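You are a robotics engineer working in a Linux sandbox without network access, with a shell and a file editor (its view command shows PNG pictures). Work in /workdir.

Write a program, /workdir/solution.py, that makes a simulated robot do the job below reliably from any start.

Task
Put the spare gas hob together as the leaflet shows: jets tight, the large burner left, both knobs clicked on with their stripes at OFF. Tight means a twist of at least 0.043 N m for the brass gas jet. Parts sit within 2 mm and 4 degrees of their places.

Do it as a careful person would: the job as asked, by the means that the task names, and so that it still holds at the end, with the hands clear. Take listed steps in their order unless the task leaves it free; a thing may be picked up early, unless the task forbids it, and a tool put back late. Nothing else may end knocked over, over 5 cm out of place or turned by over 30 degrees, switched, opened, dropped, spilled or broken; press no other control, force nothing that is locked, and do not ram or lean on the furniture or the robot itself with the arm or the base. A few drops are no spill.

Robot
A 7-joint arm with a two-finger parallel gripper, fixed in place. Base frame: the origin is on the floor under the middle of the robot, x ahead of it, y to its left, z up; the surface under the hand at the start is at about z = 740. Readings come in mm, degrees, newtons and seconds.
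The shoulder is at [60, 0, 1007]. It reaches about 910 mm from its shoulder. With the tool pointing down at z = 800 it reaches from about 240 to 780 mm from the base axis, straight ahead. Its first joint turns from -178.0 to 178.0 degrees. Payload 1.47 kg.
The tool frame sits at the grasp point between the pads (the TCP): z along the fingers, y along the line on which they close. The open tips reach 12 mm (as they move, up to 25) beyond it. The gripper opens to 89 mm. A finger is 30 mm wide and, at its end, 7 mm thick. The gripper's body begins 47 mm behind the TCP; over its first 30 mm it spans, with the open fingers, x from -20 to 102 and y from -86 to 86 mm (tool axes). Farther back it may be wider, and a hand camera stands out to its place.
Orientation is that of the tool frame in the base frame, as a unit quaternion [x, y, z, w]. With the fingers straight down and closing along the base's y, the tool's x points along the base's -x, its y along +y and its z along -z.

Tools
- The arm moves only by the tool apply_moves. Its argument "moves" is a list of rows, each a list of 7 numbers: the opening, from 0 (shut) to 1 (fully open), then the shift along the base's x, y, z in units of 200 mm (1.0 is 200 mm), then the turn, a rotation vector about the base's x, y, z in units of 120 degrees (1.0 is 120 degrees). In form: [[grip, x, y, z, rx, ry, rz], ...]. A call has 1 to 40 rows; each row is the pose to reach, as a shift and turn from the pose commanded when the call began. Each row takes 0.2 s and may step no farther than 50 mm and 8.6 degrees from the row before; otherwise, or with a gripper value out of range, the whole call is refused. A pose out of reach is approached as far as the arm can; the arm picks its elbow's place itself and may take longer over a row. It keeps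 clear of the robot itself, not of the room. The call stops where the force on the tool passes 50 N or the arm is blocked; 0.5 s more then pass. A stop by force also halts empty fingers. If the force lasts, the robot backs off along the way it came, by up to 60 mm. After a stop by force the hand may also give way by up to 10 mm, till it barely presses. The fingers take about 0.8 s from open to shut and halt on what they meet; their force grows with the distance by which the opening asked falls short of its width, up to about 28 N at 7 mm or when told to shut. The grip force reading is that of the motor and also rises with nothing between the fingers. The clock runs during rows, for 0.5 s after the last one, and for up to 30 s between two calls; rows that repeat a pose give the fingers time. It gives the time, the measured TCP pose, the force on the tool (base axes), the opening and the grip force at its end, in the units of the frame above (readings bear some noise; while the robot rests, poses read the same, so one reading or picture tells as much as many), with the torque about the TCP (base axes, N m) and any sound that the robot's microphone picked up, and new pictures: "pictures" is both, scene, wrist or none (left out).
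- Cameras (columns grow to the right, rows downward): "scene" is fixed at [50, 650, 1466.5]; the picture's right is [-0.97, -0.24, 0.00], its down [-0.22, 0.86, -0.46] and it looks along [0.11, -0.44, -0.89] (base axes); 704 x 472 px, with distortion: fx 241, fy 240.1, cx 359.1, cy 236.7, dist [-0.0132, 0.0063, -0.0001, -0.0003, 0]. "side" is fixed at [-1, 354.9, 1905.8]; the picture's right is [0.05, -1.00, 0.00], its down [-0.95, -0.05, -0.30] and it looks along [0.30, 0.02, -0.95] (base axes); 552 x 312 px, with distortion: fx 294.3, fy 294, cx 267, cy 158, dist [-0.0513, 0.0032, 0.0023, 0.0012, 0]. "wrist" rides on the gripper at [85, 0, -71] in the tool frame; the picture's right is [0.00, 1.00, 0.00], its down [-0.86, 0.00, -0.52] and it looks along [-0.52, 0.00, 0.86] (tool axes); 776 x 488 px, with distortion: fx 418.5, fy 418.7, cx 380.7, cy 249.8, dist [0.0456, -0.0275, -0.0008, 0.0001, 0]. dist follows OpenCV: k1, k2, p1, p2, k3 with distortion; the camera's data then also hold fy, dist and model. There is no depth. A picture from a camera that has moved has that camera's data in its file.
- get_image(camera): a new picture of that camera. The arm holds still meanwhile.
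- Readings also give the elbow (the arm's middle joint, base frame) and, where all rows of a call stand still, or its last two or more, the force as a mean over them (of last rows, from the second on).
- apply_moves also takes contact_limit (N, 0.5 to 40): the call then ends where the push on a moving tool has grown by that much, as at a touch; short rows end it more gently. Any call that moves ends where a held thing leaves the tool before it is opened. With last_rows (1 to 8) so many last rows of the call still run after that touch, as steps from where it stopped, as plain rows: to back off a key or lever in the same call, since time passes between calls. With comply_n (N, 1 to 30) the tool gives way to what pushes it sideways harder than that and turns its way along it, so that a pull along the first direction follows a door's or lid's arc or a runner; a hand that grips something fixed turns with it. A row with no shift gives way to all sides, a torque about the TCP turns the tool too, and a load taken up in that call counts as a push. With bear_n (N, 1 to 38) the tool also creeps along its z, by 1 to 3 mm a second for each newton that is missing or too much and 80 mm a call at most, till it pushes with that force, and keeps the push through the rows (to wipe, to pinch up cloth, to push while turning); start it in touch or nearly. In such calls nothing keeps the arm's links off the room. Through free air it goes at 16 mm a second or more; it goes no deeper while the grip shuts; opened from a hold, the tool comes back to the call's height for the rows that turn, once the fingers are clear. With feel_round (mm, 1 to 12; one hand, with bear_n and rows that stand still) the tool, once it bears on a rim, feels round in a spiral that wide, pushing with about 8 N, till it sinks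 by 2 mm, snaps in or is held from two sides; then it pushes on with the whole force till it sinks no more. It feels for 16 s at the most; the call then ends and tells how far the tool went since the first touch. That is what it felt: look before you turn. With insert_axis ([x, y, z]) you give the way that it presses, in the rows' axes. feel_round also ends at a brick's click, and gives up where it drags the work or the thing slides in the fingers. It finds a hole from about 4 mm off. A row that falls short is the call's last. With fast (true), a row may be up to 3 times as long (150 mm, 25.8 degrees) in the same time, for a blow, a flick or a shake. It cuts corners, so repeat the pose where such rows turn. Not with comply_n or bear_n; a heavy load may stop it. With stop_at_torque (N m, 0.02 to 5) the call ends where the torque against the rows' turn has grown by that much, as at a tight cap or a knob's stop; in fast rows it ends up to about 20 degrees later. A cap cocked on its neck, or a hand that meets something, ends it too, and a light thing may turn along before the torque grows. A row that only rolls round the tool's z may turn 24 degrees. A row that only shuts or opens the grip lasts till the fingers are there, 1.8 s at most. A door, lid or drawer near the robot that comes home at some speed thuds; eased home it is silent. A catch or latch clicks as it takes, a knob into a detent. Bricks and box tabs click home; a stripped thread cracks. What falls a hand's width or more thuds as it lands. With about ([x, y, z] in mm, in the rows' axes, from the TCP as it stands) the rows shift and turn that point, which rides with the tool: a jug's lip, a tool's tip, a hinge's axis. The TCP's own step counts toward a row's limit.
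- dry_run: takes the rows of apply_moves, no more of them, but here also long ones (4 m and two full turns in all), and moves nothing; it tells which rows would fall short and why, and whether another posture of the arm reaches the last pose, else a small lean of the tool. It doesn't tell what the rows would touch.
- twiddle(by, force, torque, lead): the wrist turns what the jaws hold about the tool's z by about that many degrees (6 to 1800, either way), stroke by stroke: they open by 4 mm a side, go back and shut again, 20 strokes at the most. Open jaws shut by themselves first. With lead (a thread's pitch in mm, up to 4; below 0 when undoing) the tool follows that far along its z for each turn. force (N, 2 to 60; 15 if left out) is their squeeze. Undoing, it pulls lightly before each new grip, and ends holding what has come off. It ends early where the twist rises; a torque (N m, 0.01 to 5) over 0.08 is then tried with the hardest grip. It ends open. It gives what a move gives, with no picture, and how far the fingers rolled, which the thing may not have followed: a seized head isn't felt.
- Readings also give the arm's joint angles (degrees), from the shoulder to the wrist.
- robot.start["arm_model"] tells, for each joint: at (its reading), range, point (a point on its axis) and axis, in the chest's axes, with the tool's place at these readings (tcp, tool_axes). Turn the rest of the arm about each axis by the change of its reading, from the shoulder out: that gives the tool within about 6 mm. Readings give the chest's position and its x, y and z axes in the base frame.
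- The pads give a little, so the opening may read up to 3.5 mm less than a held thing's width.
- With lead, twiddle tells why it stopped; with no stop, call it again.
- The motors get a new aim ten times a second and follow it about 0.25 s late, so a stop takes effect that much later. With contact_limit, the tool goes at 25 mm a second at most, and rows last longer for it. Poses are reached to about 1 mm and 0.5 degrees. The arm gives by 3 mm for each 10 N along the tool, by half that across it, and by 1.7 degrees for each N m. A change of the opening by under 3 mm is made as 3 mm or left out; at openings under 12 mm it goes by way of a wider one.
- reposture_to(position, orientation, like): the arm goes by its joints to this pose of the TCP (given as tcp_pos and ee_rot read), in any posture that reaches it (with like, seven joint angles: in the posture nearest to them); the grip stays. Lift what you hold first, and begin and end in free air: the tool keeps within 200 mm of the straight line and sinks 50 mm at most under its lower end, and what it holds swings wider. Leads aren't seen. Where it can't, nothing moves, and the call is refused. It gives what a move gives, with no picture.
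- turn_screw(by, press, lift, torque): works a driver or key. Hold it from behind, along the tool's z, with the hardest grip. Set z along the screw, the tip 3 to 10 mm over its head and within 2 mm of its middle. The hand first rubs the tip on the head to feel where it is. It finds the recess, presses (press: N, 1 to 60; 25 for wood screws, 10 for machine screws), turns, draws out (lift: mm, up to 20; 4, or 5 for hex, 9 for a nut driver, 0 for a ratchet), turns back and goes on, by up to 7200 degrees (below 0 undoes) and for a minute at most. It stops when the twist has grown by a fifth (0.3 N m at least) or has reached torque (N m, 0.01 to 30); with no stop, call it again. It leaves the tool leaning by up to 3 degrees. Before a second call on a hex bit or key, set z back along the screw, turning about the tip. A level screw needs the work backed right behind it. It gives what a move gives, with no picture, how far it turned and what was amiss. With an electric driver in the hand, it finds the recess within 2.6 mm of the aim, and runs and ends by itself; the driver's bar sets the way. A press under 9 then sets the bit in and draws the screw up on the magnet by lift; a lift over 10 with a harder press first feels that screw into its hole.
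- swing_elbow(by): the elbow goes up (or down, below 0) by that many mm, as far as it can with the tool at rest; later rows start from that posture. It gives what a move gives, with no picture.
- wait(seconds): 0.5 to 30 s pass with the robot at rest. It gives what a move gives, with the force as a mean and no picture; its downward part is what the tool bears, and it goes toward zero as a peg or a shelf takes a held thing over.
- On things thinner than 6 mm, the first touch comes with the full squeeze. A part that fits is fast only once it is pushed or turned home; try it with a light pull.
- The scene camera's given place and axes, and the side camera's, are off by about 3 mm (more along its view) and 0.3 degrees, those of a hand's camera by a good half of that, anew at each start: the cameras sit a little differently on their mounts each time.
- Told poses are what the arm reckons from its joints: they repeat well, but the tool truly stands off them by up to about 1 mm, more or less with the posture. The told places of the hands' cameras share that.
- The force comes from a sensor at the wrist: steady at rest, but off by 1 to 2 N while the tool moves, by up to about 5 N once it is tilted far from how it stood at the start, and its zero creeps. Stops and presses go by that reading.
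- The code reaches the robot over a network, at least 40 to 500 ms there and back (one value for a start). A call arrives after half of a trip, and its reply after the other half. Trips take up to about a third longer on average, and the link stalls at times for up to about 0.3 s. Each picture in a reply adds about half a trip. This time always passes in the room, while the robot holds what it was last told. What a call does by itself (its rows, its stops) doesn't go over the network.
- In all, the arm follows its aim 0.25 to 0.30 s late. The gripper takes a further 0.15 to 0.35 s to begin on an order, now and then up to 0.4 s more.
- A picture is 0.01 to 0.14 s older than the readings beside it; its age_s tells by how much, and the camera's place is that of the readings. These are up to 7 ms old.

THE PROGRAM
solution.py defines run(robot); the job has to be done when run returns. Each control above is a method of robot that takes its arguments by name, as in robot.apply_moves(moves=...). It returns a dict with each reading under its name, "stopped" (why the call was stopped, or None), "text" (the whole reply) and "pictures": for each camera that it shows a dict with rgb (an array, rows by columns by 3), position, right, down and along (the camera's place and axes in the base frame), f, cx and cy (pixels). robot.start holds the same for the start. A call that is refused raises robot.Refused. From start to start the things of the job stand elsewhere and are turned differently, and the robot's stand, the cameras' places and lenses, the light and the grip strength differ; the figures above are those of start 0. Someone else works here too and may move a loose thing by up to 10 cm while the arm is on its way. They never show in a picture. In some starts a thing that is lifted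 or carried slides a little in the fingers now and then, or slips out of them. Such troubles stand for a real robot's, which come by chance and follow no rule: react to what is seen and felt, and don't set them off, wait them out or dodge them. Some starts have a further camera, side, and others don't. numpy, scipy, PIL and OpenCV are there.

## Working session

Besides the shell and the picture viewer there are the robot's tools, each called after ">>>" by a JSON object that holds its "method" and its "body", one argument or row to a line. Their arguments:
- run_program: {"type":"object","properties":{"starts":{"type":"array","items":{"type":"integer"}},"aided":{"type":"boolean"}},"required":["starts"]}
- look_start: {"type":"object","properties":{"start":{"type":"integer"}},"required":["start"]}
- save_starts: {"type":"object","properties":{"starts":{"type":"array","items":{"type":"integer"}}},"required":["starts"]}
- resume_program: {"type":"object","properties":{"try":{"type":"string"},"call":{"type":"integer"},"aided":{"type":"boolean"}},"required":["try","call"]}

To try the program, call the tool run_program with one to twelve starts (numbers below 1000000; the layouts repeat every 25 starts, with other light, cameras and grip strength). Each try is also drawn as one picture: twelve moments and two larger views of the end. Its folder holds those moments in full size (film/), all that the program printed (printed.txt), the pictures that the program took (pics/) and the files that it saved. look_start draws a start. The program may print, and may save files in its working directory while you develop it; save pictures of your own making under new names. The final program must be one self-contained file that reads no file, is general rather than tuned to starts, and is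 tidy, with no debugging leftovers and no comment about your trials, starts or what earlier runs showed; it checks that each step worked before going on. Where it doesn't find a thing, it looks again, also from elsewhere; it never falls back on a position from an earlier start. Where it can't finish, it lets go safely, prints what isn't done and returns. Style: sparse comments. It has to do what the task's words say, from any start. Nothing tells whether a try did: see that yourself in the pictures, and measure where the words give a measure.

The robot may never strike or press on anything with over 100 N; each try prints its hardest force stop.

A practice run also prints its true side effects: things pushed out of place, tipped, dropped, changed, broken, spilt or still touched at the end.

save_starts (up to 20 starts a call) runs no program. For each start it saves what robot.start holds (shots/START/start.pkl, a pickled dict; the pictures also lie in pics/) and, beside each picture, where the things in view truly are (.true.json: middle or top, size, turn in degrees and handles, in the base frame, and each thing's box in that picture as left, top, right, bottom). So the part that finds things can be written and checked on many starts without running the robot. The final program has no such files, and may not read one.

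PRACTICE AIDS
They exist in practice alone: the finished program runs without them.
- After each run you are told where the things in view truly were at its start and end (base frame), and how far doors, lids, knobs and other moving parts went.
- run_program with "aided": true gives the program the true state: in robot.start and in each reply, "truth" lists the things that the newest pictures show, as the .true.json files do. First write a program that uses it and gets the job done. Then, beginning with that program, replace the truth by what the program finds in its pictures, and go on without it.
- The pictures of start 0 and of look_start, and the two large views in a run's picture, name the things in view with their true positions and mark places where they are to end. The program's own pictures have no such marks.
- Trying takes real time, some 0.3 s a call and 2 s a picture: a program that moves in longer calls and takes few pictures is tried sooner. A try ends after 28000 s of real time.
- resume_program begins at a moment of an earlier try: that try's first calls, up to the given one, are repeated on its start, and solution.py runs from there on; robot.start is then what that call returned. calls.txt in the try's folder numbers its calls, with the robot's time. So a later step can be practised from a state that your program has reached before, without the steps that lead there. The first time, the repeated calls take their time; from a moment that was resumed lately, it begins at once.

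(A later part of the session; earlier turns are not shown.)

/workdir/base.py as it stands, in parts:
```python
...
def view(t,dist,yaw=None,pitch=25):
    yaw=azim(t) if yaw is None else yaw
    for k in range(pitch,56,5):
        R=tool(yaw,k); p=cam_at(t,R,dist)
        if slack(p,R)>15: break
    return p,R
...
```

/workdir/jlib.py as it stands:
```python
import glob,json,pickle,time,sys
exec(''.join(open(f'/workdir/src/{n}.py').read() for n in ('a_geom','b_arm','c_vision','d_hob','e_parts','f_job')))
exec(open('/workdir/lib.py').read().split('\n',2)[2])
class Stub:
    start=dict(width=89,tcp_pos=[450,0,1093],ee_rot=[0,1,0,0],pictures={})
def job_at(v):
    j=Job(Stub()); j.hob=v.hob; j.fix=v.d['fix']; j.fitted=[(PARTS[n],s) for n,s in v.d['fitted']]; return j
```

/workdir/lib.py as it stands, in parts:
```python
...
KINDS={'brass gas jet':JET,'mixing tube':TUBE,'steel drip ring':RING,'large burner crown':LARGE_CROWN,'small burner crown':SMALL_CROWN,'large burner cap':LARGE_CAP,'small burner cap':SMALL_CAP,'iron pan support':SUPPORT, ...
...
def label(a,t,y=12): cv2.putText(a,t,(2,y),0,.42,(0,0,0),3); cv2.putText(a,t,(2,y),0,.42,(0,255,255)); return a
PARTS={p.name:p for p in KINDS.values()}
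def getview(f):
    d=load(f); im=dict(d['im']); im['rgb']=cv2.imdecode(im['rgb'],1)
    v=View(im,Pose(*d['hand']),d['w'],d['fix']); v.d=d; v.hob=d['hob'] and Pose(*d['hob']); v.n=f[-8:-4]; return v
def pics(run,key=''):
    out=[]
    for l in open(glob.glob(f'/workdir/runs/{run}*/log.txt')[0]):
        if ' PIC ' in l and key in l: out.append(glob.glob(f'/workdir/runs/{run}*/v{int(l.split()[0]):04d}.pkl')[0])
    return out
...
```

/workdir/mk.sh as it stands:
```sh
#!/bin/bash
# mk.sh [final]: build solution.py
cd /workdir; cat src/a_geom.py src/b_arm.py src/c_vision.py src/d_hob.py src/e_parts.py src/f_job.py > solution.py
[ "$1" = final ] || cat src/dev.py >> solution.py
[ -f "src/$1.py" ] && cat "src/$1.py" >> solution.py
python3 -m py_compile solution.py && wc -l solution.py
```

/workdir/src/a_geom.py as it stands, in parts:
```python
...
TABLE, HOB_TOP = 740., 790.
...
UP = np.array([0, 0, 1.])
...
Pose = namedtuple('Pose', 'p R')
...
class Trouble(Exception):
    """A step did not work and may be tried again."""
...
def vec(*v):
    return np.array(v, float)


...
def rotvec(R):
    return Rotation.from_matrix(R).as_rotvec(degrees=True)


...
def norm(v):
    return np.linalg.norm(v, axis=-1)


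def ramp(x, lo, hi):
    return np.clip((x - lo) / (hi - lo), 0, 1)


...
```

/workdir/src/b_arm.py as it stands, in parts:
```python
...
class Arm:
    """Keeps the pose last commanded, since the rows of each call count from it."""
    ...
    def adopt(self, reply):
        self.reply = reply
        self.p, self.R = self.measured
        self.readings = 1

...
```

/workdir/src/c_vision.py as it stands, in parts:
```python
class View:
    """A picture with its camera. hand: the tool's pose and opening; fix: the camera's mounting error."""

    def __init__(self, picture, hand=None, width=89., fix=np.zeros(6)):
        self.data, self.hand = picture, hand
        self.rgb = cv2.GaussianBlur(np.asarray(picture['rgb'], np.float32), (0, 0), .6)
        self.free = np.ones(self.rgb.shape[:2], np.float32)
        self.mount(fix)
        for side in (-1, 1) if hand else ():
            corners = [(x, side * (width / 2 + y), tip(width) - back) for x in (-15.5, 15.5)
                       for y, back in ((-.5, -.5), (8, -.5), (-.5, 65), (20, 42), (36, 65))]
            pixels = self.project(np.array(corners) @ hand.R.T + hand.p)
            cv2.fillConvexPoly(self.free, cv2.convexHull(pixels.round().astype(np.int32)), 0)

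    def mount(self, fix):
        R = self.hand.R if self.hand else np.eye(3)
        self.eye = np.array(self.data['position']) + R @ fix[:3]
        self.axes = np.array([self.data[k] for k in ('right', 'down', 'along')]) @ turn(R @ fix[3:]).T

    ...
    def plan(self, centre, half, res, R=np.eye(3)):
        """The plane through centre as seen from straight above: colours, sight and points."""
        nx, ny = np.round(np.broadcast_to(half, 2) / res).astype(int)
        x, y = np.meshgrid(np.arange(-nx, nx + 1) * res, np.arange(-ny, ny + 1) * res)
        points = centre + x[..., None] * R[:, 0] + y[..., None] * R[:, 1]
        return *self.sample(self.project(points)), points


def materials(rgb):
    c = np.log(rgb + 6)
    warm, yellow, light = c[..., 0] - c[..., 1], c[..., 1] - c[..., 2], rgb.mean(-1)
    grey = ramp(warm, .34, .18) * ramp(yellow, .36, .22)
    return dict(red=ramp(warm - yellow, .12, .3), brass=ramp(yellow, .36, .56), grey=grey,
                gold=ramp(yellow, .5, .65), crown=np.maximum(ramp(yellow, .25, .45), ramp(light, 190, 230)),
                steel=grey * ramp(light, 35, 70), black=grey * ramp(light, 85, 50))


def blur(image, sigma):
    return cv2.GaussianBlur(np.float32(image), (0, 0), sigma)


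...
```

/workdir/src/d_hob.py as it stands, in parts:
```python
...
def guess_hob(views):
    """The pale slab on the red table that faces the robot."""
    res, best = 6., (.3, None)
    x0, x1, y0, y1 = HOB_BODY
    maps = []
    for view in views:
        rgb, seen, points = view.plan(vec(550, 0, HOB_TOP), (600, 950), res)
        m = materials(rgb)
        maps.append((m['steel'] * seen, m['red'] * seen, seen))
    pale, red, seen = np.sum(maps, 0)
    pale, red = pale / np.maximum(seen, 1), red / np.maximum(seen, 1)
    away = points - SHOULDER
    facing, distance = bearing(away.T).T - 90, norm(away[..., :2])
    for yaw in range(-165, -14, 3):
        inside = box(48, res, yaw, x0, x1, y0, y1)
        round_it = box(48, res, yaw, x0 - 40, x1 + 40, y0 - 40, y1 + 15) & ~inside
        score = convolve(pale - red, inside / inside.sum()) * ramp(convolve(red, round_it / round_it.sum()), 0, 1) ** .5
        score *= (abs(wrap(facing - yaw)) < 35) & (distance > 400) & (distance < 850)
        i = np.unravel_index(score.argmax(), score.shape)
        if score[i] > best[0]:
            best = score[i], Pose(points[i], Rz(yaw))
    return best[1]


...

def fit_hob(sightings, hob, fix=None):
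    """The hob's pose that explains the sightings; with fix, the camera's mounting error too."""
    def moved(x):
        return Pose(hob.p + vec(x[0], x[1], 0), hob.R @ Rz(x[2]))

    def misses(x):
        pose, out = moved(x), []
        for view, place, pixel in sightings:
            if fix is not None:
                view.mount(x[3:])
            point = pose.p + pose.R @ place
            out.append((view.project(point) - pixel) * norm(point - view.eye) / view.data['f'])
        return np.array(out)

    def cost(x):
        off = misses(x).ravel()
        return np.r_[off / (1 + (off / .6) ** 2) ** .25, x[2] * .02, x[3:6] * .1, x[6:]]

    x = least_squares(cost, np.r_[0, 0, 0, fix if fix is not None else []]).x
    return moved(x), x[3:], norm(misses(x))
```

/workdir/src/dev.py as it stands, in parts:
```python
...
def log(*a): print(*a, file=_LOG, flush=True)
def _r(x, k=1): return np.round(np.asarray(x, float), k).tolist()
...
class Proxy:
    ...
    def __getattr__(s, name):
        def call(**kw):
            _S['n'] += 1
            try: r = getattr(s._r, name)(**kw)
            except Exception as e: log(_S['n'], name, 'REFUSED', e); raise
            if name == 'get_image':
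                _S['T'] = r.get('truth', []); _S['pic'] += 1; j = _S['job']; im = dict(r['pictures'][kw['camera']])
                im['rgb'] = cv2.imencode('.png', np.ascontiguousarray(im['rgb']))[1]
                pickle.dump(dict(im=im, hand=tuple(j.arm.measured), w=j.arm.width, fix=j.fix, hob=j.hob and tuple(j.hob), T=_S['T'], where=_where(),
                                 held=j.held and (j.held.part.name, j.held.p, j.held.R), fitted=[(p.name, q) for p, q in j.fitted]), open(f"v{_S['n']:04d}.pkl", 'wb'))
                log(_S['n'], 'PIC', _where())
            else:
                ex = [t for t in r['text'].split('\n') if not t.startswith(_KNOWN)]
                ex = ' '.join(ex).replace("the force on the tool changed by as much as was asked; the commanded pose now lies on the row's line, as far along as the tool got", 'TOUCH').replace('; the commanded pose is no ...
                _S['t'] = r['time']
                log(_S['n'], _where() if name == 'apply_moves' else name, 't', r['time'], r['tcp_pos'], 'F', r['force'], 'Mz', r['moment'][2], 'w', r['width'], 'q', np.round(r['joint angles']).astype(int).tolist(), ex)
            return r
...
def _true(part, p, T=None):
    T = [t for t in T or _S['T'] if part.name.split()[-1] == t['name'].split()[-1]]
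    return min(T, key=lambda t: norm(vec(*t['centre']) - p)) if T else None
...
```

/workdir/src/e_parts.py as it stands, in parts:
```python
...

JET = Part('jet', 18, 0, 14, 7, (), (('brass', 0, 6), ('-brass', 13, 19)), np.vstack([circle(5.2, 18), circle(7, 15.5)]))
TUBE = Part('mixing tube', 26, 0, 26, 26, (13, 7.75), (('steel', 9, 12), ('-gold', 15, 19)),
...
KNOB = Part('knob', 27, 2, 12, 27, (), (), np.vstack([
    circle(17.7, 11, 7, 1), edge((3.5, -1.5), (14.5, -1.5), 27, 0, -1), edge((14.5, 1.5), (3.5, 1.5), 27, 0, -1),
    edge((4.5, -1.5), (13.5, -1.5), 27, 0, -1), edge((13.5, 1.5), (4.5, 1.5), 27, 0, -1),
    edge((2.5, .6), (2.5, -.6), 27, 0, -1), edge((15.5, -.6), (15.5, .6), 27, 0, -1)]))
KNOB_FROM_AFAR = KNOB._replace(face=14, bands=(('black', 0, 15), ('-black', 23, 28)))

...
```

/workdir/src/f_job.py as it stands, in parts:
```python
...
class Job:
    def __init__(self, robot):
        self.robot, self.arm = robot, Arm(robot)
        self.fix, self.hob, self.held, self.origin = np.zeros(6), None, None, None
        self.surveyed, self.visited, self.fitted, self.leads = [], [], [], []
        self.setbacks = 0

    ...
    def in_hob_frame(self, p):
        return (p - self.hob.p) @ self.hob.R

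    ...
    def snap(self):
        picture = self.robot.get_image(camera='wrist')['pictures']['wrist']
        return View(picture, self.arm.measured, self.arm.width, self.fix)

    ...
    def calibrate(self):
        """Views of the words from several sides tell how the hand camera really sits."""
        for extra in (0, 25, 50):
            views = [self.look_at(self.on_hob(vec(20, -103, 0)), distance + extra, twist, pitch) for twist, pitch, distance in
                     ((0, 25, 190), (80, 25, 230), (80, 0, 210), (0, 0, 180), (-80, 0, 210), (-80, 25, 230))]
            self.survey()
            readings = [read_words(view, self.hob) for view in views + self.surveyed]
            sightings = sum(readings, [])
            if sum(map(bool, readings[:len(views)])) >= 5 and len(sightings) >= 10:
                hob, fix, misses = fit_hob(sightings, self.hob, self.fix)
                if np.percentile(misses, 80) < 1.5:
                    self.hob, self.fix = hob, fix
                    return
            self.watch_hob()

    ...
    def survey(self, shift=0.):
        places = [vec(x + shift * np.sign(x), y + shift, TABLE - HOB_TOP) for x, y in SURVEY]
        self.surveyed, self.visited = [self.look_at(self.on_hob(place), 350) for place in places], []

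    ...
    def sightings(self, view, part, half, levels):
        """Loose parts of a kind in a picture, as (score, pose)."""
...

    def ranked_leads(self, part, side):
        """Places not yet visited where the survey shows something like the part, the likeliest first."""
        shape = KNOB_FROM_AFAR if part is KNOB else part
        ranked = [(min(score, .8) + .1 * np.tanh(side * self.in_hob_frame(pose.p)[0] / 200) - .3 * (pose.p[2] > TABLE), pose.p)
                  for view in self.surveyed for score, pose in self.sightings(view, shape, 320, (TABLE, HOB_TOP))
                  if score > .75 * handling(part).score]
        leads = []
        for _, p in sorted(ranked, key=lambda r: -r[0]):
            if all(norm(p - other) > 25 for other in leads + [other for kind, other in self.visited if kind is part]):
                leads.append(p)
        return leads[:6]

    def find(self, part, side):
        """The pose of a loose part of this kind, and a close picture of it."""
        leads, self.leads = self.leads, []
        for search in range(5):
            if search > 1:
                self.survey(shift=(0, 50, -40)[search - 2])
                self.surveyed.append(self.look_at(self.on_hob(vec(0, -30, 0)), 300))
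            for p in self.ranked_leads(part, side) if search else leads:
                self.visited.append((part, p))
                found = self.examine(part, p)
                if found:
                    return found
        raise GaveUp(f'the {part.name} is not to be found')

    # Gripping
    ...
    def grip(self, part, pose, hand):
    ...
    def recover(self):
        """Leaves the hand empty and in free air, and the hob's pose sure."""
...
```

View /workdir/m.png

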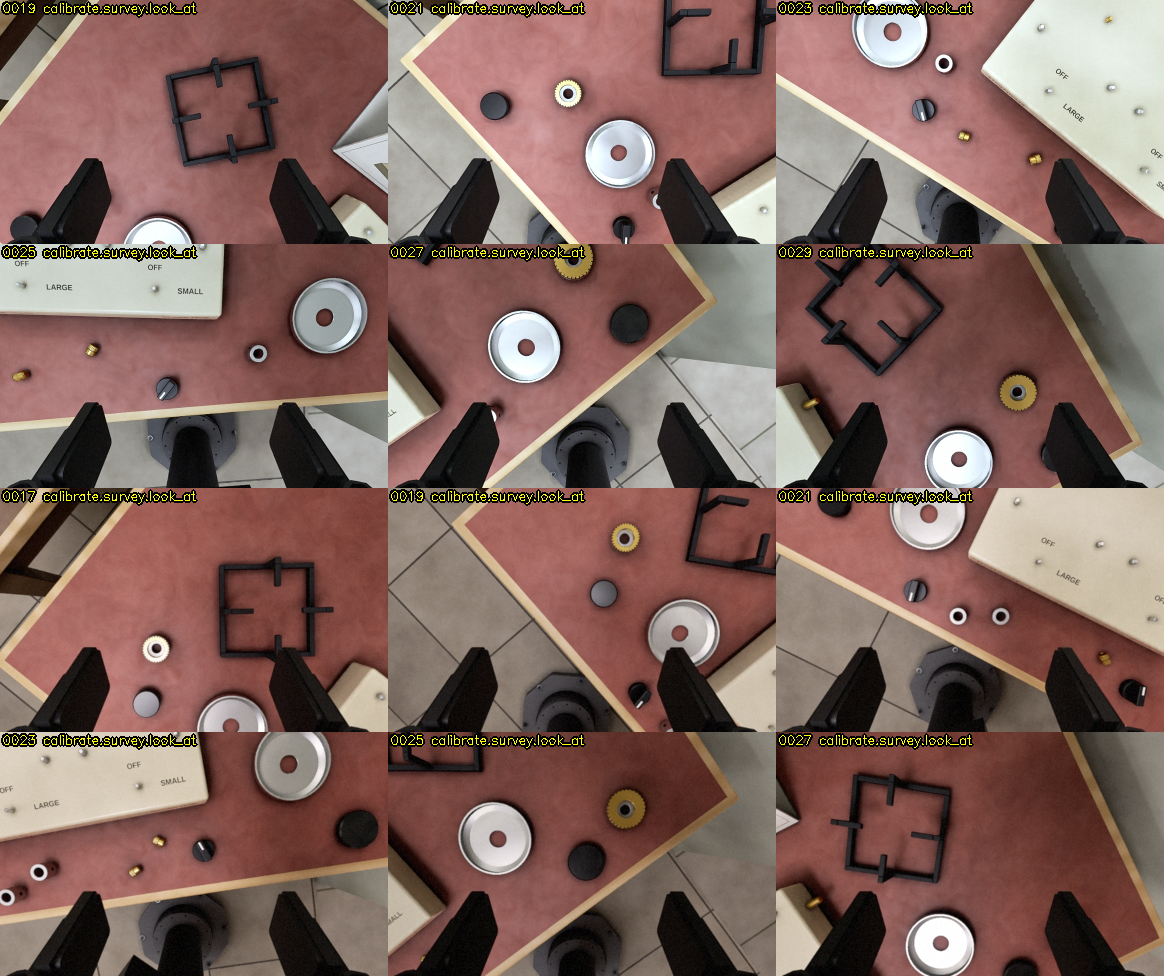

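```bash
cd /workdir && cat > t18.py <<'E'
exec(open('jlib.py').read())
def wy(rgb):
    c=np.log(rgb+6); return c[...,0]-c[...,1], c[...,1]-c[...,2], rgb.mean(-1)
for run in ('021_start12','021_start108','020_start0','021_start15'):
    out=[]
    for f in pics(run,'calibrate')[:6]+pics(run,'watch_hob'):
        v=getview(f)
        rgb,seen,_=v.plan(v.hob.p+v.hob.R@vec(20,-100,0),15,1.,v.hob.R)
        if seen.all(): out.append(np.median(wy(rgb),(1,2)))
    print(run); print(np.round(np.array(out,float).T,2))
E
python3 t18.py
```

```text
021_start12
[[8.0000e-02 7.0000e-02 1.0000e-01 7.0000e-02 7.0000e-02 1.1000e-01
  1.0000e-01 6.0000e-02]
 [1.5000e-01 1.2000e-01 2.2000e-01 1.4000e-01 1.0000e-01 2.3000e-01
  2.2000e-01 8.0000e-02]
 [1.5658e+02 1.9560e+02 1.4701e+02 1.7322e+02 1.9114e+02 1.1448e+02
  1.2163e+02 1.9126e+02]]
021_start108
[[-7.0000e-02 -7.0000e-02 -7.0000e-02 -7.0000e-02 -7.0000e-02 -7.0000e-02
  -7.0000e-02 -7.0000e-02]
 [ 2.0000e-02  2.0000e-02  5.0000e-02  1.0000e-02  1.0000e-02  6.0000e-02
   5.0000e-02 -1.0000e-02]
 [ 1.7880e+02  1.8770e+02  1.4323e+02  2.0055e+02  1.8537e+02  1.4951e+02
   1.4643e+02  2.2621e+02]]
020_start0
[[9.0000e-02 1.0000e-01 1.0000e-01 9.0000e-02 1.0000e-01 1.0000e-01
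  1.0000e-01 1.0000e-01 1.0000e-01 1.0000e-01 1.0000e-01 1.0000e-01
  1.0000e-01 9.0000e-02]
 [1.4000e-01 1.3000e-01 1.8000e-01 1.1000e-01 1.2000e-01 1.9000e-01
  1.9000e-01 1.9000e-01 1.9000e-01 1.9000e-01 1.9000e-01 1.9000e-01
  1.7000e-01 9.0000e-02]
 [1.6358e+02 2.0563e+02 1.3917e+02 1.7846e+02 2.1043e+02 1.4742e+02
  1.3887e+02 1.3398e+02 1.3674e+02 1.4023e+02 1.4248e+02 1.4241e+02
  1.5422e+02 2.0838e+02]]
021_start15
[[2.0000e-02 1.0000e-02 3.0000e-02 2.0000e-02 1.0000e-02 3.0000e-02
  3.0000e-02 1.0000e-02]
 [1.5000e-01 1.2000e-01 1.8000e-01 1.4000e-01 1.0000e-01 2.0000e-01
  1.8000e-01 1.0000e-01]
 [1.6015e+02 1.9091e+02 1.4434e+02 1.8676e+02 1.7443e+02 1.3808e+02
  1.6125e+02 1.8290e+02]]
```

```bash
cd /workdir && python3 - <<'E'
import re
def sub(f,a,b,n=1):
    s=open(f).read(); assert s.count(a)>=1,(f,a); open(f,'w').write(s.replace(a,b) if n==0 else s.replace(a,b,n))
c='src/c_vision.py'
sub(c,'''"""A picture with its camera. hand: the tool's pose and opening; fix: the camera's mounting error."""

    def __init__(self, picture, hand=None, width=89., fix=np.zeros(6)):
        self.data, self.hand = picture, hand
        self.rgb = cv2.GaussianBlur(np.asarray(picture['rgb'], np.float32), (0, 0), .6)''',
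'''"""A picture with its camera. hand, width: the tool's pose and opening; fix, gains: the camera's corrections."""

    def __init__(self, picture, hand=None, width=89., fix=np.zeros(6), gains=1.):
        self.data, self.hand = picture, hand
        self.rgb = blur(np.asarray(picture['rgb']) * gains, .6)''')
sub(c,'''red=ramp(warm - yellow, .12, .3), brass''','''red=ramp(warm - yellow, .12, .3) * ramp(warm, .12, .26), brass''')
sub(c,'''black=grey * ramp(light, 85, 50))''','''black=grey * ramp(light, 85, 50), dull=grey * ramp(light, 150, 110))''')
sub('src/d_hob.py','''def fit_hob(''','''def white_balance(views, hob):
    """Gains that give the hob's enamel its proper ivory colour."""
    patches = [view.plan(hob.p + hob.R @ vec(20, -100, 0), 15, 1., hob.R) for view in views]
    gains = vec(182, 178, 162) / np.median(np.vstack([rgb[seen] for rgb, seen, _ in patches]), 0)
    return np.clip(gains / gains.mean(), .85, 1.15)


def fit_hob(''')
j='src/f_job.py'
sub(j,"self.fix, self.hob, self.held, self.origin = np.zeros(6), None, None, None","self.fix, self.gains = np.zeros(6), np.ones(3)\n        self.hob, self.held, self.origin = None, None, None")
sub(j,"self.arm.width, self.fix)","self.arm.width, self.fix, self.gains)")
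sub(j,"            self.survey()\n            readings","            self.gains = self.gains * white_balance(views, self.hob)\n            self.survey()\n            readings")
e='src/e_parts.py'
sub(e,"(('brass', 0, 6), ('-brass', 13, 19))","(('brass', 0, 6), ('-brass', 13, 19), ('ground', 13, 19))")
sub(e,"bands=(('black', 0, 15), ('-black', 23, 28))","bands=(('dull', 0, 15), ('-dull', 24, 29), ('ground', 24, 29))")
sub(e,"    m = materials(rgb)\n    if part is KNOB or","    m = materials(rgb)\n    m['ground'] = m['red'] if centre[2] < HOB_TOP - 20 else np.ones(seen.shape)\n    if part is KNOB or")
sub('src/dev.py',"fix=j.fix, hob","fix=j.fix, gains=j.gains, hob")
sub('lib.py',"v=View(im,Pose(*d['hand']),d['w'],d['fix'])","v=View(im,Pose(*d['hand']),d['w'],d['fix'],d.get('gains',gains))")
sub('lib.py',"def getview(f):","def getview(f,gains=1.):")
E
cat > t19.py <<'E'
import os; os.environ['OMP_NUM_THREADS']='1'; os.environ['OPENBLAS_NUM_THREADS']='1'
exec(open('jlib.py').read())
cv2.setNumThreads(1)
import multiprocessing as mp
WANT=[PARTS[n] for n in sys.argv[2].split(',')]
def one(run):
    cal=[getview(f) for f in pics(run,'calibrate.look_at')[:6]] or [getview(f) for f in pics(run,'calibrate')[:6]]
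    sv=pics(run,'survey')[:6]
    later=getview(pics(run,'examine')[0])
    g=white_balance(cal,later.hob) if 'gains' not in later.d else 1
    views=[getview(f,g) for f in sv]
    for v in views: v.mount(later.d['fix'])
    j=job_at(later); j.fitted=[]
    T={tuple(t['centre']):t for v in views for t in v.d['T']}.values()
    out=f'{run} {np.round(g,2)}'
    for part in WANT:
        shape=KNOB_FROM_AFAR if part is KNOB else part
        s=[(float(sc),p.p) for v in views for sc,p in j.sightings(v,shape,320,(TABLE,HOB_TOP))]
        tr=[vec(*t['centre']) for t in T if KINDS.get(t['name']) is part]
        others=[vec(*t['centre']) for t in T if t['name'] in KINDS and KINDS[t['name']] is not part and (part is KNOB and 'support' not in t['name'] or list(PARTS).index(KINDS[t['name']].name)<list(PARTS).index(part.name))]
        best=[round(max([sc for sc,p in s if norm((p-c)[:2])<22]+[0]),2) for c in tr]
        false=[]
        for sc,p in sorted(s,key=lambda a:-a[0]):
            if all(norm((p-c)[:2])>25 for c in tr+others+[q for _,q in false]): false.append((sc,p))
        out+=f' | {part.name} {best} false {[round(a,2) for a,_ in false[:3]]}'
    return out
runs=[d[5:]+'/../'+d[5:] for d in sorted(glob.glob('runs/'+sys.argv[1]+'_*'))]
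runs=[d[5:] for d in sorted(glob.glob('runs/'+sys.argv[1]+'_*'))]
with mp.Pool(2) as P:
    for o in P.imap(one,runs): print(o,flush=True)
E
python3 - <<'E'
s=open('/workdir/lib.py').read()
s=s.replace("""    for l in open(glob.glob(f'/workdir/runs/{run}*/log.txt')[0]):
        if ' PIC ' in l and key in l: out.append(glob.glob(f'/workdir/runs/{run}*/v{int(l.split()[0]):04d}.pkl')[0])""","""    for l in open(f'/workdir/runs/{run}/log.txt'):
        if ' PIC ' in l and key in l: out.append(f'/workdir/runs/{run}/v{int(l.split()[0]):04d}.pkl')""")
open('/workdir/lib.py','w').write(s)
E
time python3 t19.py '02[01]' jet,knob
```

```text
020_start0 [0.94 1.01 1.05] | jet [0.92, 0.63] false [] | knob [0.97, 0.83] false [0.65, 0.6, 0.57]
020_start2 [1.04 1.01 0.95] | jet [1.0, 1.0] false [0.47, 0.47] | knob [0.99, 0.97] false [0.67, 0.61, 0.54]
020_start3 [0.99 0.99 1.02] | jet [0.98, 0.75] false [0.66, 0.26] | knob [0.95, 0.94] false [0.63, 0.63, 0.6]
020_start5 [1.02 1.   0.98] | jet [0.95, 0.43] false [0.35] | knob [0.97, 0.94] false [0.59, 0.59, 0.56]
020_start6 [0.97 1.01 1.02] | jet [0.62, 0.97] false [] | knob [0.96, 0.94] false [0.67, 0.63, 0.59]
020_start7 [1.01 1.   0.99] | jet [0.99, 1.0] false [] | knob [0.96, 0.94] false [0.61, 0.61, 0.59]
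020_start8 [0.98 0.97 1.05] | jet [0.82, 0.98] false [] | knob [0.95, 0.94] false [0.66, 0.63, 0.63]
020_start9 [1.01 0.99 1.  ] | jet [0.62, 1.0] false [] | knob [0.96, 0.94] false [0.58, 0.57, 0.57]
021_start108 [1.09 0.99 0.92] | jet [0.84, 0.99] false [] | knob [0.94, 0.95] false [0.67, 0.64, 0.61]
021_start11 [1.04 0.99 0.97] | jet [0.98, 1.0] false [0.26] | knob [0.95, 0.91] false [0.64, 0.55, 0.52]
021_start12 [0.94 1.   1.06] | jet [0.99, 0.6] false [0.32] | knob [0.93, 0.95] false [0.54, 0.48, 0.46]
021_start127 [1.05 0.99 0.97] | jet [0.94, 0.94] false [0.4] | knob [0.98, 0.98] false [0.67, 0.57, 0.55]
021_start13 [0.97 1.   1.03] | jet [0.73, 0.97] false [] | knob [0.95, 0.66] false [0.58, 0.56, 0.56]
021_start14 [1.04 1.01 0.95] | jet [0.96, 0.54] false [0.6] | knob [0.95, 0.99] false [0.66, 0.59, 0.57]
021_start15 [1.   0.99 1.02] | jet [0.76, 0.47] false [0.3] | knob [0.93, 0.94] false [0.52, 0.5, 0.49]
021_start26 [1.   0.99 1.01] | jet [1.0, 0.85] false [0.25] | knob [0.95, 0.99] false [0.58, 0.57, 0.56]
021_start5 [1.02 1.   0.98] | jet [0.97, 0.43] false [0.45, 0.43, 0.33] | knob [0.97, 0.94] false [0.62, 0.59, 0.58]
021_start54 [1.06 0.99 0.95] | jet [0.94, 1.0] false [0.47, 0.44] | knob [0.61, 0.97] false [0.62, 0.58, 0.58]
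021_start6 [0.97 1.01 1.02] | jet [0.62, 0.96] false [] | knob [0.96, 0.95] false [0.67, 0.64, 0.59]
021_start85 [1.04 1.   0.96] | jet [0.49, 0.87] false [] | knob [0.94, 0.98] false [0.62, 0.6, 0.55]
real	1m4.868s
user	1m39.056s
sys	0m8.228s
```

```bash
cd /workdir && cat > t17.py <<'E'
exec(open('jlib.py').read())
rows=[]
for run,key in (('021_start5','jet'),('021_start15','jet'),('021_start85','jet'),('021_start14','jet'),('021_start13','knob'),('021_start54','knob')):
    cal=[getview(f) for f in pics(run,'calibrate')[:6]]; later=getview(pics(run,'examine')[0]); g=white_balance(cal,later.hob)
    ims=[]
    for f in pics(run,'survey')[:6]:
        v=getview(f,g)
        for t in v.d['T']:
            if key in t['name']:
                c=vec(*t['centre']); rgb,seen,_=v.plan(c,30,.5); m=materials(rgb)
                if seen.mean()>.5:
                    a=np.uint8(np.clip(rgb[...,::-1],0,255)); b=np.uint8(np.dstack([m['dull'],m['brass'],m['red']])*seen[...,None]*255)
                    ims.append(np.vstack([label(a.copy(),run[4:]),b]))
    ims=(ims+[ims[0]*0]*5)[:5]; rows.append(np.hstack(ims))
cv2.imwrite('m.png',np.hstack([np.vstack(rows[:3]),np.vstack(rows[3:])]))
E
python3 t17.py
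```

```text
(no output)
```

View /workdir/m.png

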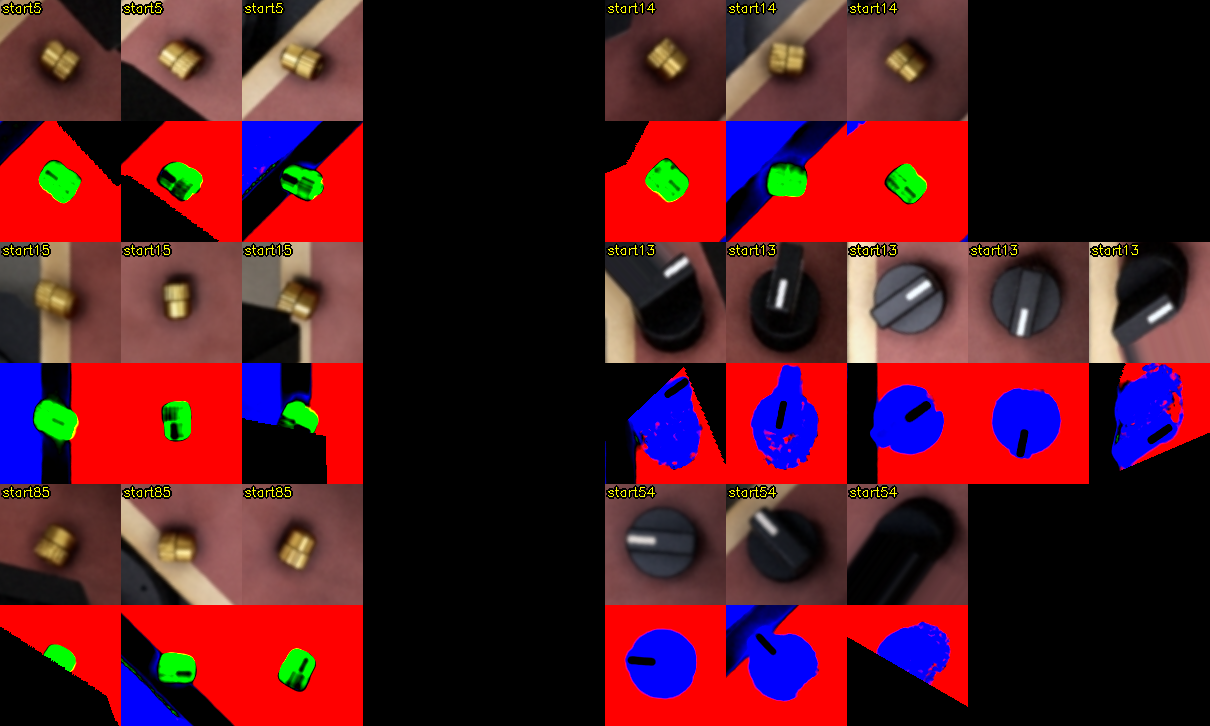

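```bash
cd /workdir && python3 - <<'E'
def sub(f,a,b,n=1):
    s=open(f).read(); assert s.count(a)>=1,(f,a); open(f,'w').write(s.replace(a,b) if n==0 else s.replace(a,b,n))
e='src/e_parts.py'
sub(e,"(('brass', 0, 6), ('-brass', 13, 19), ('ground', 13, 19))","(('brass', 0, 6), ('-brass', 13, 19))")
sub(e,", ('ground', 24, 29))",")")
sub(e,"    m['ground'] = m['red'] if centre[2] < HOB_TOP - 20 else np.ones(seen.shape)\n","")
E
time python3 t19.py '02[01]' jet,knob
```

```text
020_start0 [0.94 1.01 1.05] | jet [0.93, 0.63] false [0.43] | knob [0.98, 0.91] false [0.75, 0.63, 0.61]
020_start2 [1.04 1.01 0.95] | jet [1.0, 1.0] false [0.73, 0.72, 0.33] | knob [0.99, 0.97] false [0.75, 0.73, 0.7]
020_start3 [0.99 0.99 1.02] | jet [0.99, 0.76] false [0.74, 0.73, 0.66] | knob [0.95, 0.94] false [0.72, 0.71, 0.7]
020_start5 [1.02 1.   0.98] | jet [0.95, 0.75] false [0.52, 0.41, 0.41] | knob [0.97, 0.94] false [0.72, 0.69, 0.67]
020_start6 [0.97 1.01 1.02] | jet [0.66, 0.99] false [0.55, 0.51, 0.46] | knob [0.96, 0.94] false [0.74, 0.73, 0.64]
020_start7 [1.01 1.   0.99] | jet [0.99, 1.0] false [0.49, 0.47, 0.41] | knob [0.96, 0.94] false [0.72, 0.71, 0.7]
020_start8 [0.98 0.97 1.05] | jet [0.83, 0.98] false [0.52, 0.34, 0.27] | knob [0.95, 0.94] false [0.73, 0.72, 0.72]
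020_start9 [1.01 0.99 1.  ] | jet [0.72, 1.0] false [0.62, 0.58, 0.37] | knob [0.96, 0.94] false [0.9, 0.69, 0.66]
021_start108 [1.09 0.99 0.92] | jet [0.84, 0.99] false [] | knob [0.94, 0.95] false [0.74, 0.73, 0.71]
021_start11 [1.04 0.99 0.97] | jet [0.99, 1.0] false [0.6, 0.57, 0.41] | knob [0.95, 0.91] false [0.74, 0.63, 0.62]
021_start12 [0.94 1.   1.06] | jet [1.0, 0.64] false [0.64, 0.64, 0.53] | knob [0.93, 0.96] false [0.61, 0.61, 0.56]
021_start127 [1.05 0.99 0.97] | jet [0.94, 0.94] false [0.69, 0.58, 0.4] | knob [0.98, 0.98] false [0.9, 0.76, 0.72]
021_start13 [0.97 1.   1.03] | jet [0.74, 0.98] false [0.53, 0.49, 0.32] | knob [0.95, 0.91] false [0.64, 0.63, 0.63]
021_start14 [1.04 1.01 0.95] | jet [0.96, 0.99] false [0.78] | knob [0.95, 0.99] false [0.75, 0.69, 0.67]
021_start15 [1.   0.99 1.02] | jet [0.78, 0.96] false [0.73, 0.73, 0.51] | knob [0.93, 0.94] false [0.84, 0.76, 0.59]
021_start26 [1.   0.99 1.01] | jet [1.0, 0.86] false [0.59, 0.54, 0.48] | knob [0.95, 0.99] false [0.66, 0.63, 0.63]
021_start5 [1.02 1.   0.98] | jet [0.97, 0.74] false [0.72, 0.72, 0.56] | knob [0.97, 0.94] false [0.72, 0.7, 0.7]
021_start54 [1.06 0.99 0.95] | jet [0.95, 1.0] false [0.74, 0.73, 0.46] | knob [0.87, 0.97] false [0.72, 0.69, 0.65]
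021_start6 [0.97 1.01 1.02] | jet [0.67, 0.97] false [0.52, 0.5, 0.43] | knob [0.96, 0.95] false [0.74, 0.73, 0.64]
021_start85 [1.04 1.   0.96] | jet [0.95, 0.92] false [0.41, 0.37, 0.29] | knob [0.97, 0.98] false [0.72, 0.68, 0.66]
real	0m57.048s
user	1m34.254s
sys	0m8.100s
```

```bash
cd /workdir && python3 - <<'E'
def sub(f,a,b,n=1):
    s=open(f).read(); assert s.count(a)>=1,(f,a); open(f,'w').write(s.replace(a,b) if n==0 else s.replace(a,b,n))
e='src/e_parts.py'
sub(e,"(('brass', 0, 6), ('-brass', 13, 19))","(('brass', 0, 6), ('-brass', 13, 17), ('-brass', 17, 21))")
E
time python3 t19.py '02[01]' 'jet,mixing tube,drip ring,large crown,small crown,large cap,small cap' | sed 's/false//g; s/mixing //; s/drip //; s/large /L/g; s/small /S/g; s/, /,/g'
```

```text
020_start0 [0.94 1.01 1.05] | jet [0.93,0.63]  [0.4] | tube [0.91,0.97]  [] | ring [0.98,0.97]  [0.29,0.28] | Lcrown [0.79]  [] | Scrown [0.68]  [] | Lcap [0.88]  [0.35,0.35,0.34] | Scap [0.94]  [0.58,0.54,0.49]
020_start2 [1.04 1.01 0.95] | jet [1.0,1.0]  [0.55,0.53,0.33] | tube [0.97,0.97]  [] | ring [0.98,0.97]  [0.29,0.28,0.25] | Lcrown [0.73]  [] | Scrown [0.85]  [] | Lcap [0.91]  [0.33,0.33,0.31] | Scap [0.93]  [0.61,0.53,0.42]
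020_start3 [0.99 0.99 1.02] | jet [0.99,0.76]  [0.66,0.65,0.63] | tube [0.96,0.97]  [] | ring [0.98,0.96]  [0.25,0.25,0.25] | Lcrown [0.79]  [] | Scrown [0.83]  [] | Lcap [0.83]  [0.32,0.32,0.31] | Scap [0.91]  [0.56,0.55,0.34]
020_start5 [1.02 1.   0.98] | jet [0.95,0.75]  [0.5,0.41,0.4] | tube [0.97,0.91]  [] | ring [0.97,0.97]  [0.3,0.25] | Lcrown [0.76]  [] | Scrown [0.8]  [] | Lcap [0.87]  [0.32,0.31,0.28] | Scap [0.9]  [0.63,0.6,0.44]
020_start6 [0.97 1.01 1.02] | jet [0.65,0.98]  [0.52,0.5,0.44] | tube [0.81,0.98]  [] | ring [0.98,0.97]  [0.26] | Lcrown [0.78]  [] | Scrown [0.81]  [] | Lcap [0.9]  [0.46,0.35,0.3] | Scap [0.89]  [0.58,0.56,0.38]
020_start7 [1.01 1.   0.99] | jet [0.99,1.0]  [0.48,0.46,0.37] | tube [0.96,0.97]  [] | ring [0.97,0.97]  [0.3,0.25] | Lcrown [0.49]  [] | Scrown [0.64]  [] | Lcap [0.81]  [0.31,0.3,0.28] | Scap [0.94]  [0.58,0.48,0.31]
020_start8 [0.98 0.97 1.05] | jet [0.83,0.98]  [0.58,0.49,0.41] | tube [0.98,0.95]  [] | ring [0.98,0.97]  [0.29] | Lcrown [0.88]  [0.27] | Scrown [0.63]  [] | Lcap [0.91]  [0.32,0.31,0.3] | Scap [0.86]  [0.6,0.57,0.38]
020_start9 [1.01 0.99 1.  ] | jet [0.71,1.0]  [0.58,0.56,0.47] | tube [0.93,0.96]  [] | ring [0.98,0.96]  [] | Lcrown [0.86]  [] | Scrown [0.79]  [] | Lcap [0.92]  [0.34,0.34,0.31] | Scap [0.9]  [0.63,0.57,0.43]
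021_start108 [1.09 0.99 0.92] | jet [0.84,0.99]  [0.34] | tube [0.97,0.96]  [] | ring [0.98,0.97]  [0.27,0.26,0.26] | Lcrown [0.85]  [0.26] | Scrown [0.77]  [] | Lcap [0.91]  [0.34,0.32,0.32] | Scap [0.88]  [0.65,0.63,0.4]
021_start11 [1.04 0.99 0.97] | jet [0.98,1.0]  [0.57,0.53,0.46] | tube [0.96,0.96]  [] | ring [0.98,0.97]  [0.3,0.29,0.28] | Lcrown [0.73]  [] | Scrown [0.64]  [] | Lcap [0.86]  [0.51,0.39,0.38] | Scap [0.91]  [0.57,0.55,0.37]
021_start12 [0.94 1.   1.06] | jet [0.99,0.63]  [0.61,0.59,0.5] | tube [0.97,0.97]  [] | ring [0.98,0.97]  [0.28,0.25] | Lcrown [0.76]  [] | Scrown [0.79]  [] | Lcap [0.84]  [0.41,0.37,0.37] | Scap [0.89]  [0.54,0.53,0.37]
021_start127 [1.05 0.99 0.97] | jet [0.94,0.94]  [0.49,0.38,0.37] | tube [0.97,0.97]  [] | ring [0.98,0.96]  [0.32,0.3,0.25] | Lcrown [0.83]  [] | Scrown [0.83]  [] | Lcap [0.89]  [0.4,0.35,0.31] | Scap [0.93]  [0.69,0.67,0.35]
021_start13 [0.97 1.   1.03] | jet [0.74,0.98]  [0.52,0.47,0.37] | tube [0.97,0.97]  [] | ring [0.97,0.95]  [0.26] | Lcrown [0.83]  [] | Scrown [0.81]  [] | Lcap [0.9]  [0.38,0.35,0.32] | Scap [0.91]  [0.57,0.57,0.4]
021_start14 [1.04 1.01 0.95] | jet [0.96,0.99]  [0.64] | tube [0.97,0.98]  [] | ring [0.98,0.97]  [0.25] | Lcrown [0.87]  [0.25] | Scrown [0.73]  [] | Lcap [0.87]  [0.37,0.31,0.3] | Scap [0.9]  [0.63,0.59,0.35]
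021_start15 [1.   0.99 1.02] | jet [0.77,0.96]  [0.67,0.63,0.54] | tube [0.98,0.97]  [0.39] | ring [0.98,0.97]  [0.27,0.27] | Lcrown [0.87]  [] | Scrown [0.82]  [] | Lcap [0.94]  [0.47,0.33,0.33] | Scap [0.92]  [0.61,0.56,0.41]
021_start26 [1.   0.99 1.01] | jet [1.0,0.85]  [0.57,0.5,0.43] | tube [0.97,0.97]  [] | ring [0.98,0.97]  [0.25] | Lcrown [0.8]  [] | Scrown [0.76]  [] | Lcap [0.89]  [0.34,0.33,0.33] | Scap [0.88]  [0.64,0.52,0.42]
021_start5 [1.02 1.   0.98] | jet [0.97,0.73]  [0.54,0.52,0.52] | tube [0.97,0.91]  [] | ring [0.98,0.96]  [0.31,0.25,0.25] | Lcrown [0.77]  [] | Scrown [0.79]  [] | Lcap [0.87]  [0.33,0.3,0.3] | Scap [0.92]  [0.63,0.59,0.44]
021_start54 [1.06 0.99 0.95] | jet [0.94,1.0]  [0.57,0.56,0.46] | tube [0.97,0.98]  [0.28] | ring [0.98,0.97]  [0.26,0.25] | Lcrown [0.8]  [] | Scrown [0.83]  [] | Lcap [0.9]  [0.36,0.36,0.32] | Scap [0.89]  [0.55,0.52,0.38]
021_start6 [0.97 1.01 1.02] | jet [0.66,0.97]  [0.49,0.49,0.42] | tube [0.93,0.97]  [] | ring [0.97,0.96]  [] | Lcrown [0.78]  [] | Scrown [0.81]  [] | Lcap [0.9]  [0.39,0.38,0.33] | Scap [0.88]  [0.58,0.56,0.39]
021_start85 [1.04 1.   0.96] | jet [0.95,0.86]  [0.57,0.46,0.45] | tube [0.97,0.32]  [] | ring [0.97,0.97]  [0.26,0.25] | Lcrown [0.84]  [] | Scrown [0.78]  [] | Lcap [0.84]  [0.38,0.34,0.33] | Scap [0.92]  [0.69,0.6,0.41]
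real	3m5.639s
user	4m47.015s
sys	0m22.686s
```

```bash
cd /workdir && python3 - <<'E'
def sub(f,a,b,n=1):
    s=open(f).read(); assert s.count(a)>=1,(f,a); open(f,'w').write(s.replace(a,b) if n==0 else s.replace(a,b,n))
j='src/f_job.py'
s=open(j).read()
if 'dead_ends' not in s:
    sub(j,"self.surveyed, self.visited, self.fitted, self.leads = [], [], [], []","self.surveyed, self.visited, self.fitted, self.leads = [], [], [], []")
    sub(j,'''    def ranked_leads(self, part, side):
        """Places not yet visited where the survey shows something like the part, the likeliest first."""
        shape = KNOB_FROM_AFAR if part is KNOB else part
        ranked = [(min(score, .8) + .1 * np.tanh(side * self.in_hob_frame(pose.p)[0] / 200) - .3 * (pose.p[2] > TABLE), pose.p)
''','''    def ranked_leads(self, part, side, dead_ends):
        """Places not yet visited where the survey shows something like the part, the likeliest first."""
        shape = KNOB_FROM_AFAR if part is KNOB else part
        ranked = [(min(score, .85) + .05 * np.tanh(side * self.in_hob_frame(pose.p)[0] / 200) - .25 * (pose.p[2] > TABLE)
                   - .15 * sum(norm(pose.p - other) < 60 for other in dead_ends), pose.p)
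''')
    sub(j,"leads, self.leads = self.leads, []\n","leads, self.leads, dead_ends = self.leads, [], []\n")
    sub(j,"self.ranked_leads(part, side) if search","self.ranked_leads(part, side, dead_ends) if search")
    sub(j,"""                if found:
                    return found
        raise GaveUp""","""                if found:
                    return found
                dead_ends.append(p)
        raise GaveUp""")
E
cat > src/drop.py <<'E'


# ---- development only: lets go of parts in mid-carry to exercise the recovery
import random
_D = dict(armed=False, done=set(), rng=None)
_CHANCE = dict(jet=.25, tube=.5, ring=.35, crown=.5, cap=.5, support=.35, knob=.6)
_carry, _send, _fit = Job.carry, Arm.send, Job.fit
def _carry2(self, hand, least=0.):
    _D['rng'] = _D['rng'] or random.Random(int(self.robot.start['pictures']['wrist']['rgb'].sum()) + _SEED)
    key = len(self.fitted)
    if key not in _D['done']:
        _D['done'].add(key); _D['armed'] = _D['rng'].random() < _CHANCE[self.held.part.name.split()[-1]]
    try: return _carry(self, hand, least)
    finally: _D['armed'] = False
def _send2(self, poses, **o):
    if _D['armed'] and norm((poses[-1].p - self.p)[:2]) > 30:
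        _D['armed'] = False; k = _D['rng'].randrange(len(poses)); w = self.width
        rows = [[(w + 7) / 89 if i >= k else 0., *map(float, (p - self.p) / 200), *map(float, rotvec(R @ self.R.T) / 120)] for i, (p, R) in enumerate(poses[:k + 3])]
        r = self.robot.apply_moves(moves=rows); self.adopt(r); self.grip(0)
        j = _S['job']; v = j.snap(); t = _true(j.held.part, self.p)
        log('!! DROPPED', j.held.part.name, 'row', k, 'of', len(poses), 'hand', _r(j.in_hob_frame(self.p), 0), t and (_r(j.in_hob_frame(vec(*t['centre'])), 0), 'tilt', t['tilt']))
        raise Trouble('the held thing left the tool')
    return _send(self, poses, **o)
def _fit2(self, part, side):
    try: _fit(self, part, side)
    except GaveUp as e:
        print('GAVE UP', e); self.recover()
Job.carry, Arm.send, Job.fit = _carry2, _send2, _fit2
_SEED = 1
E
./mk.sh drop
```

```text
1368 solution.py
```

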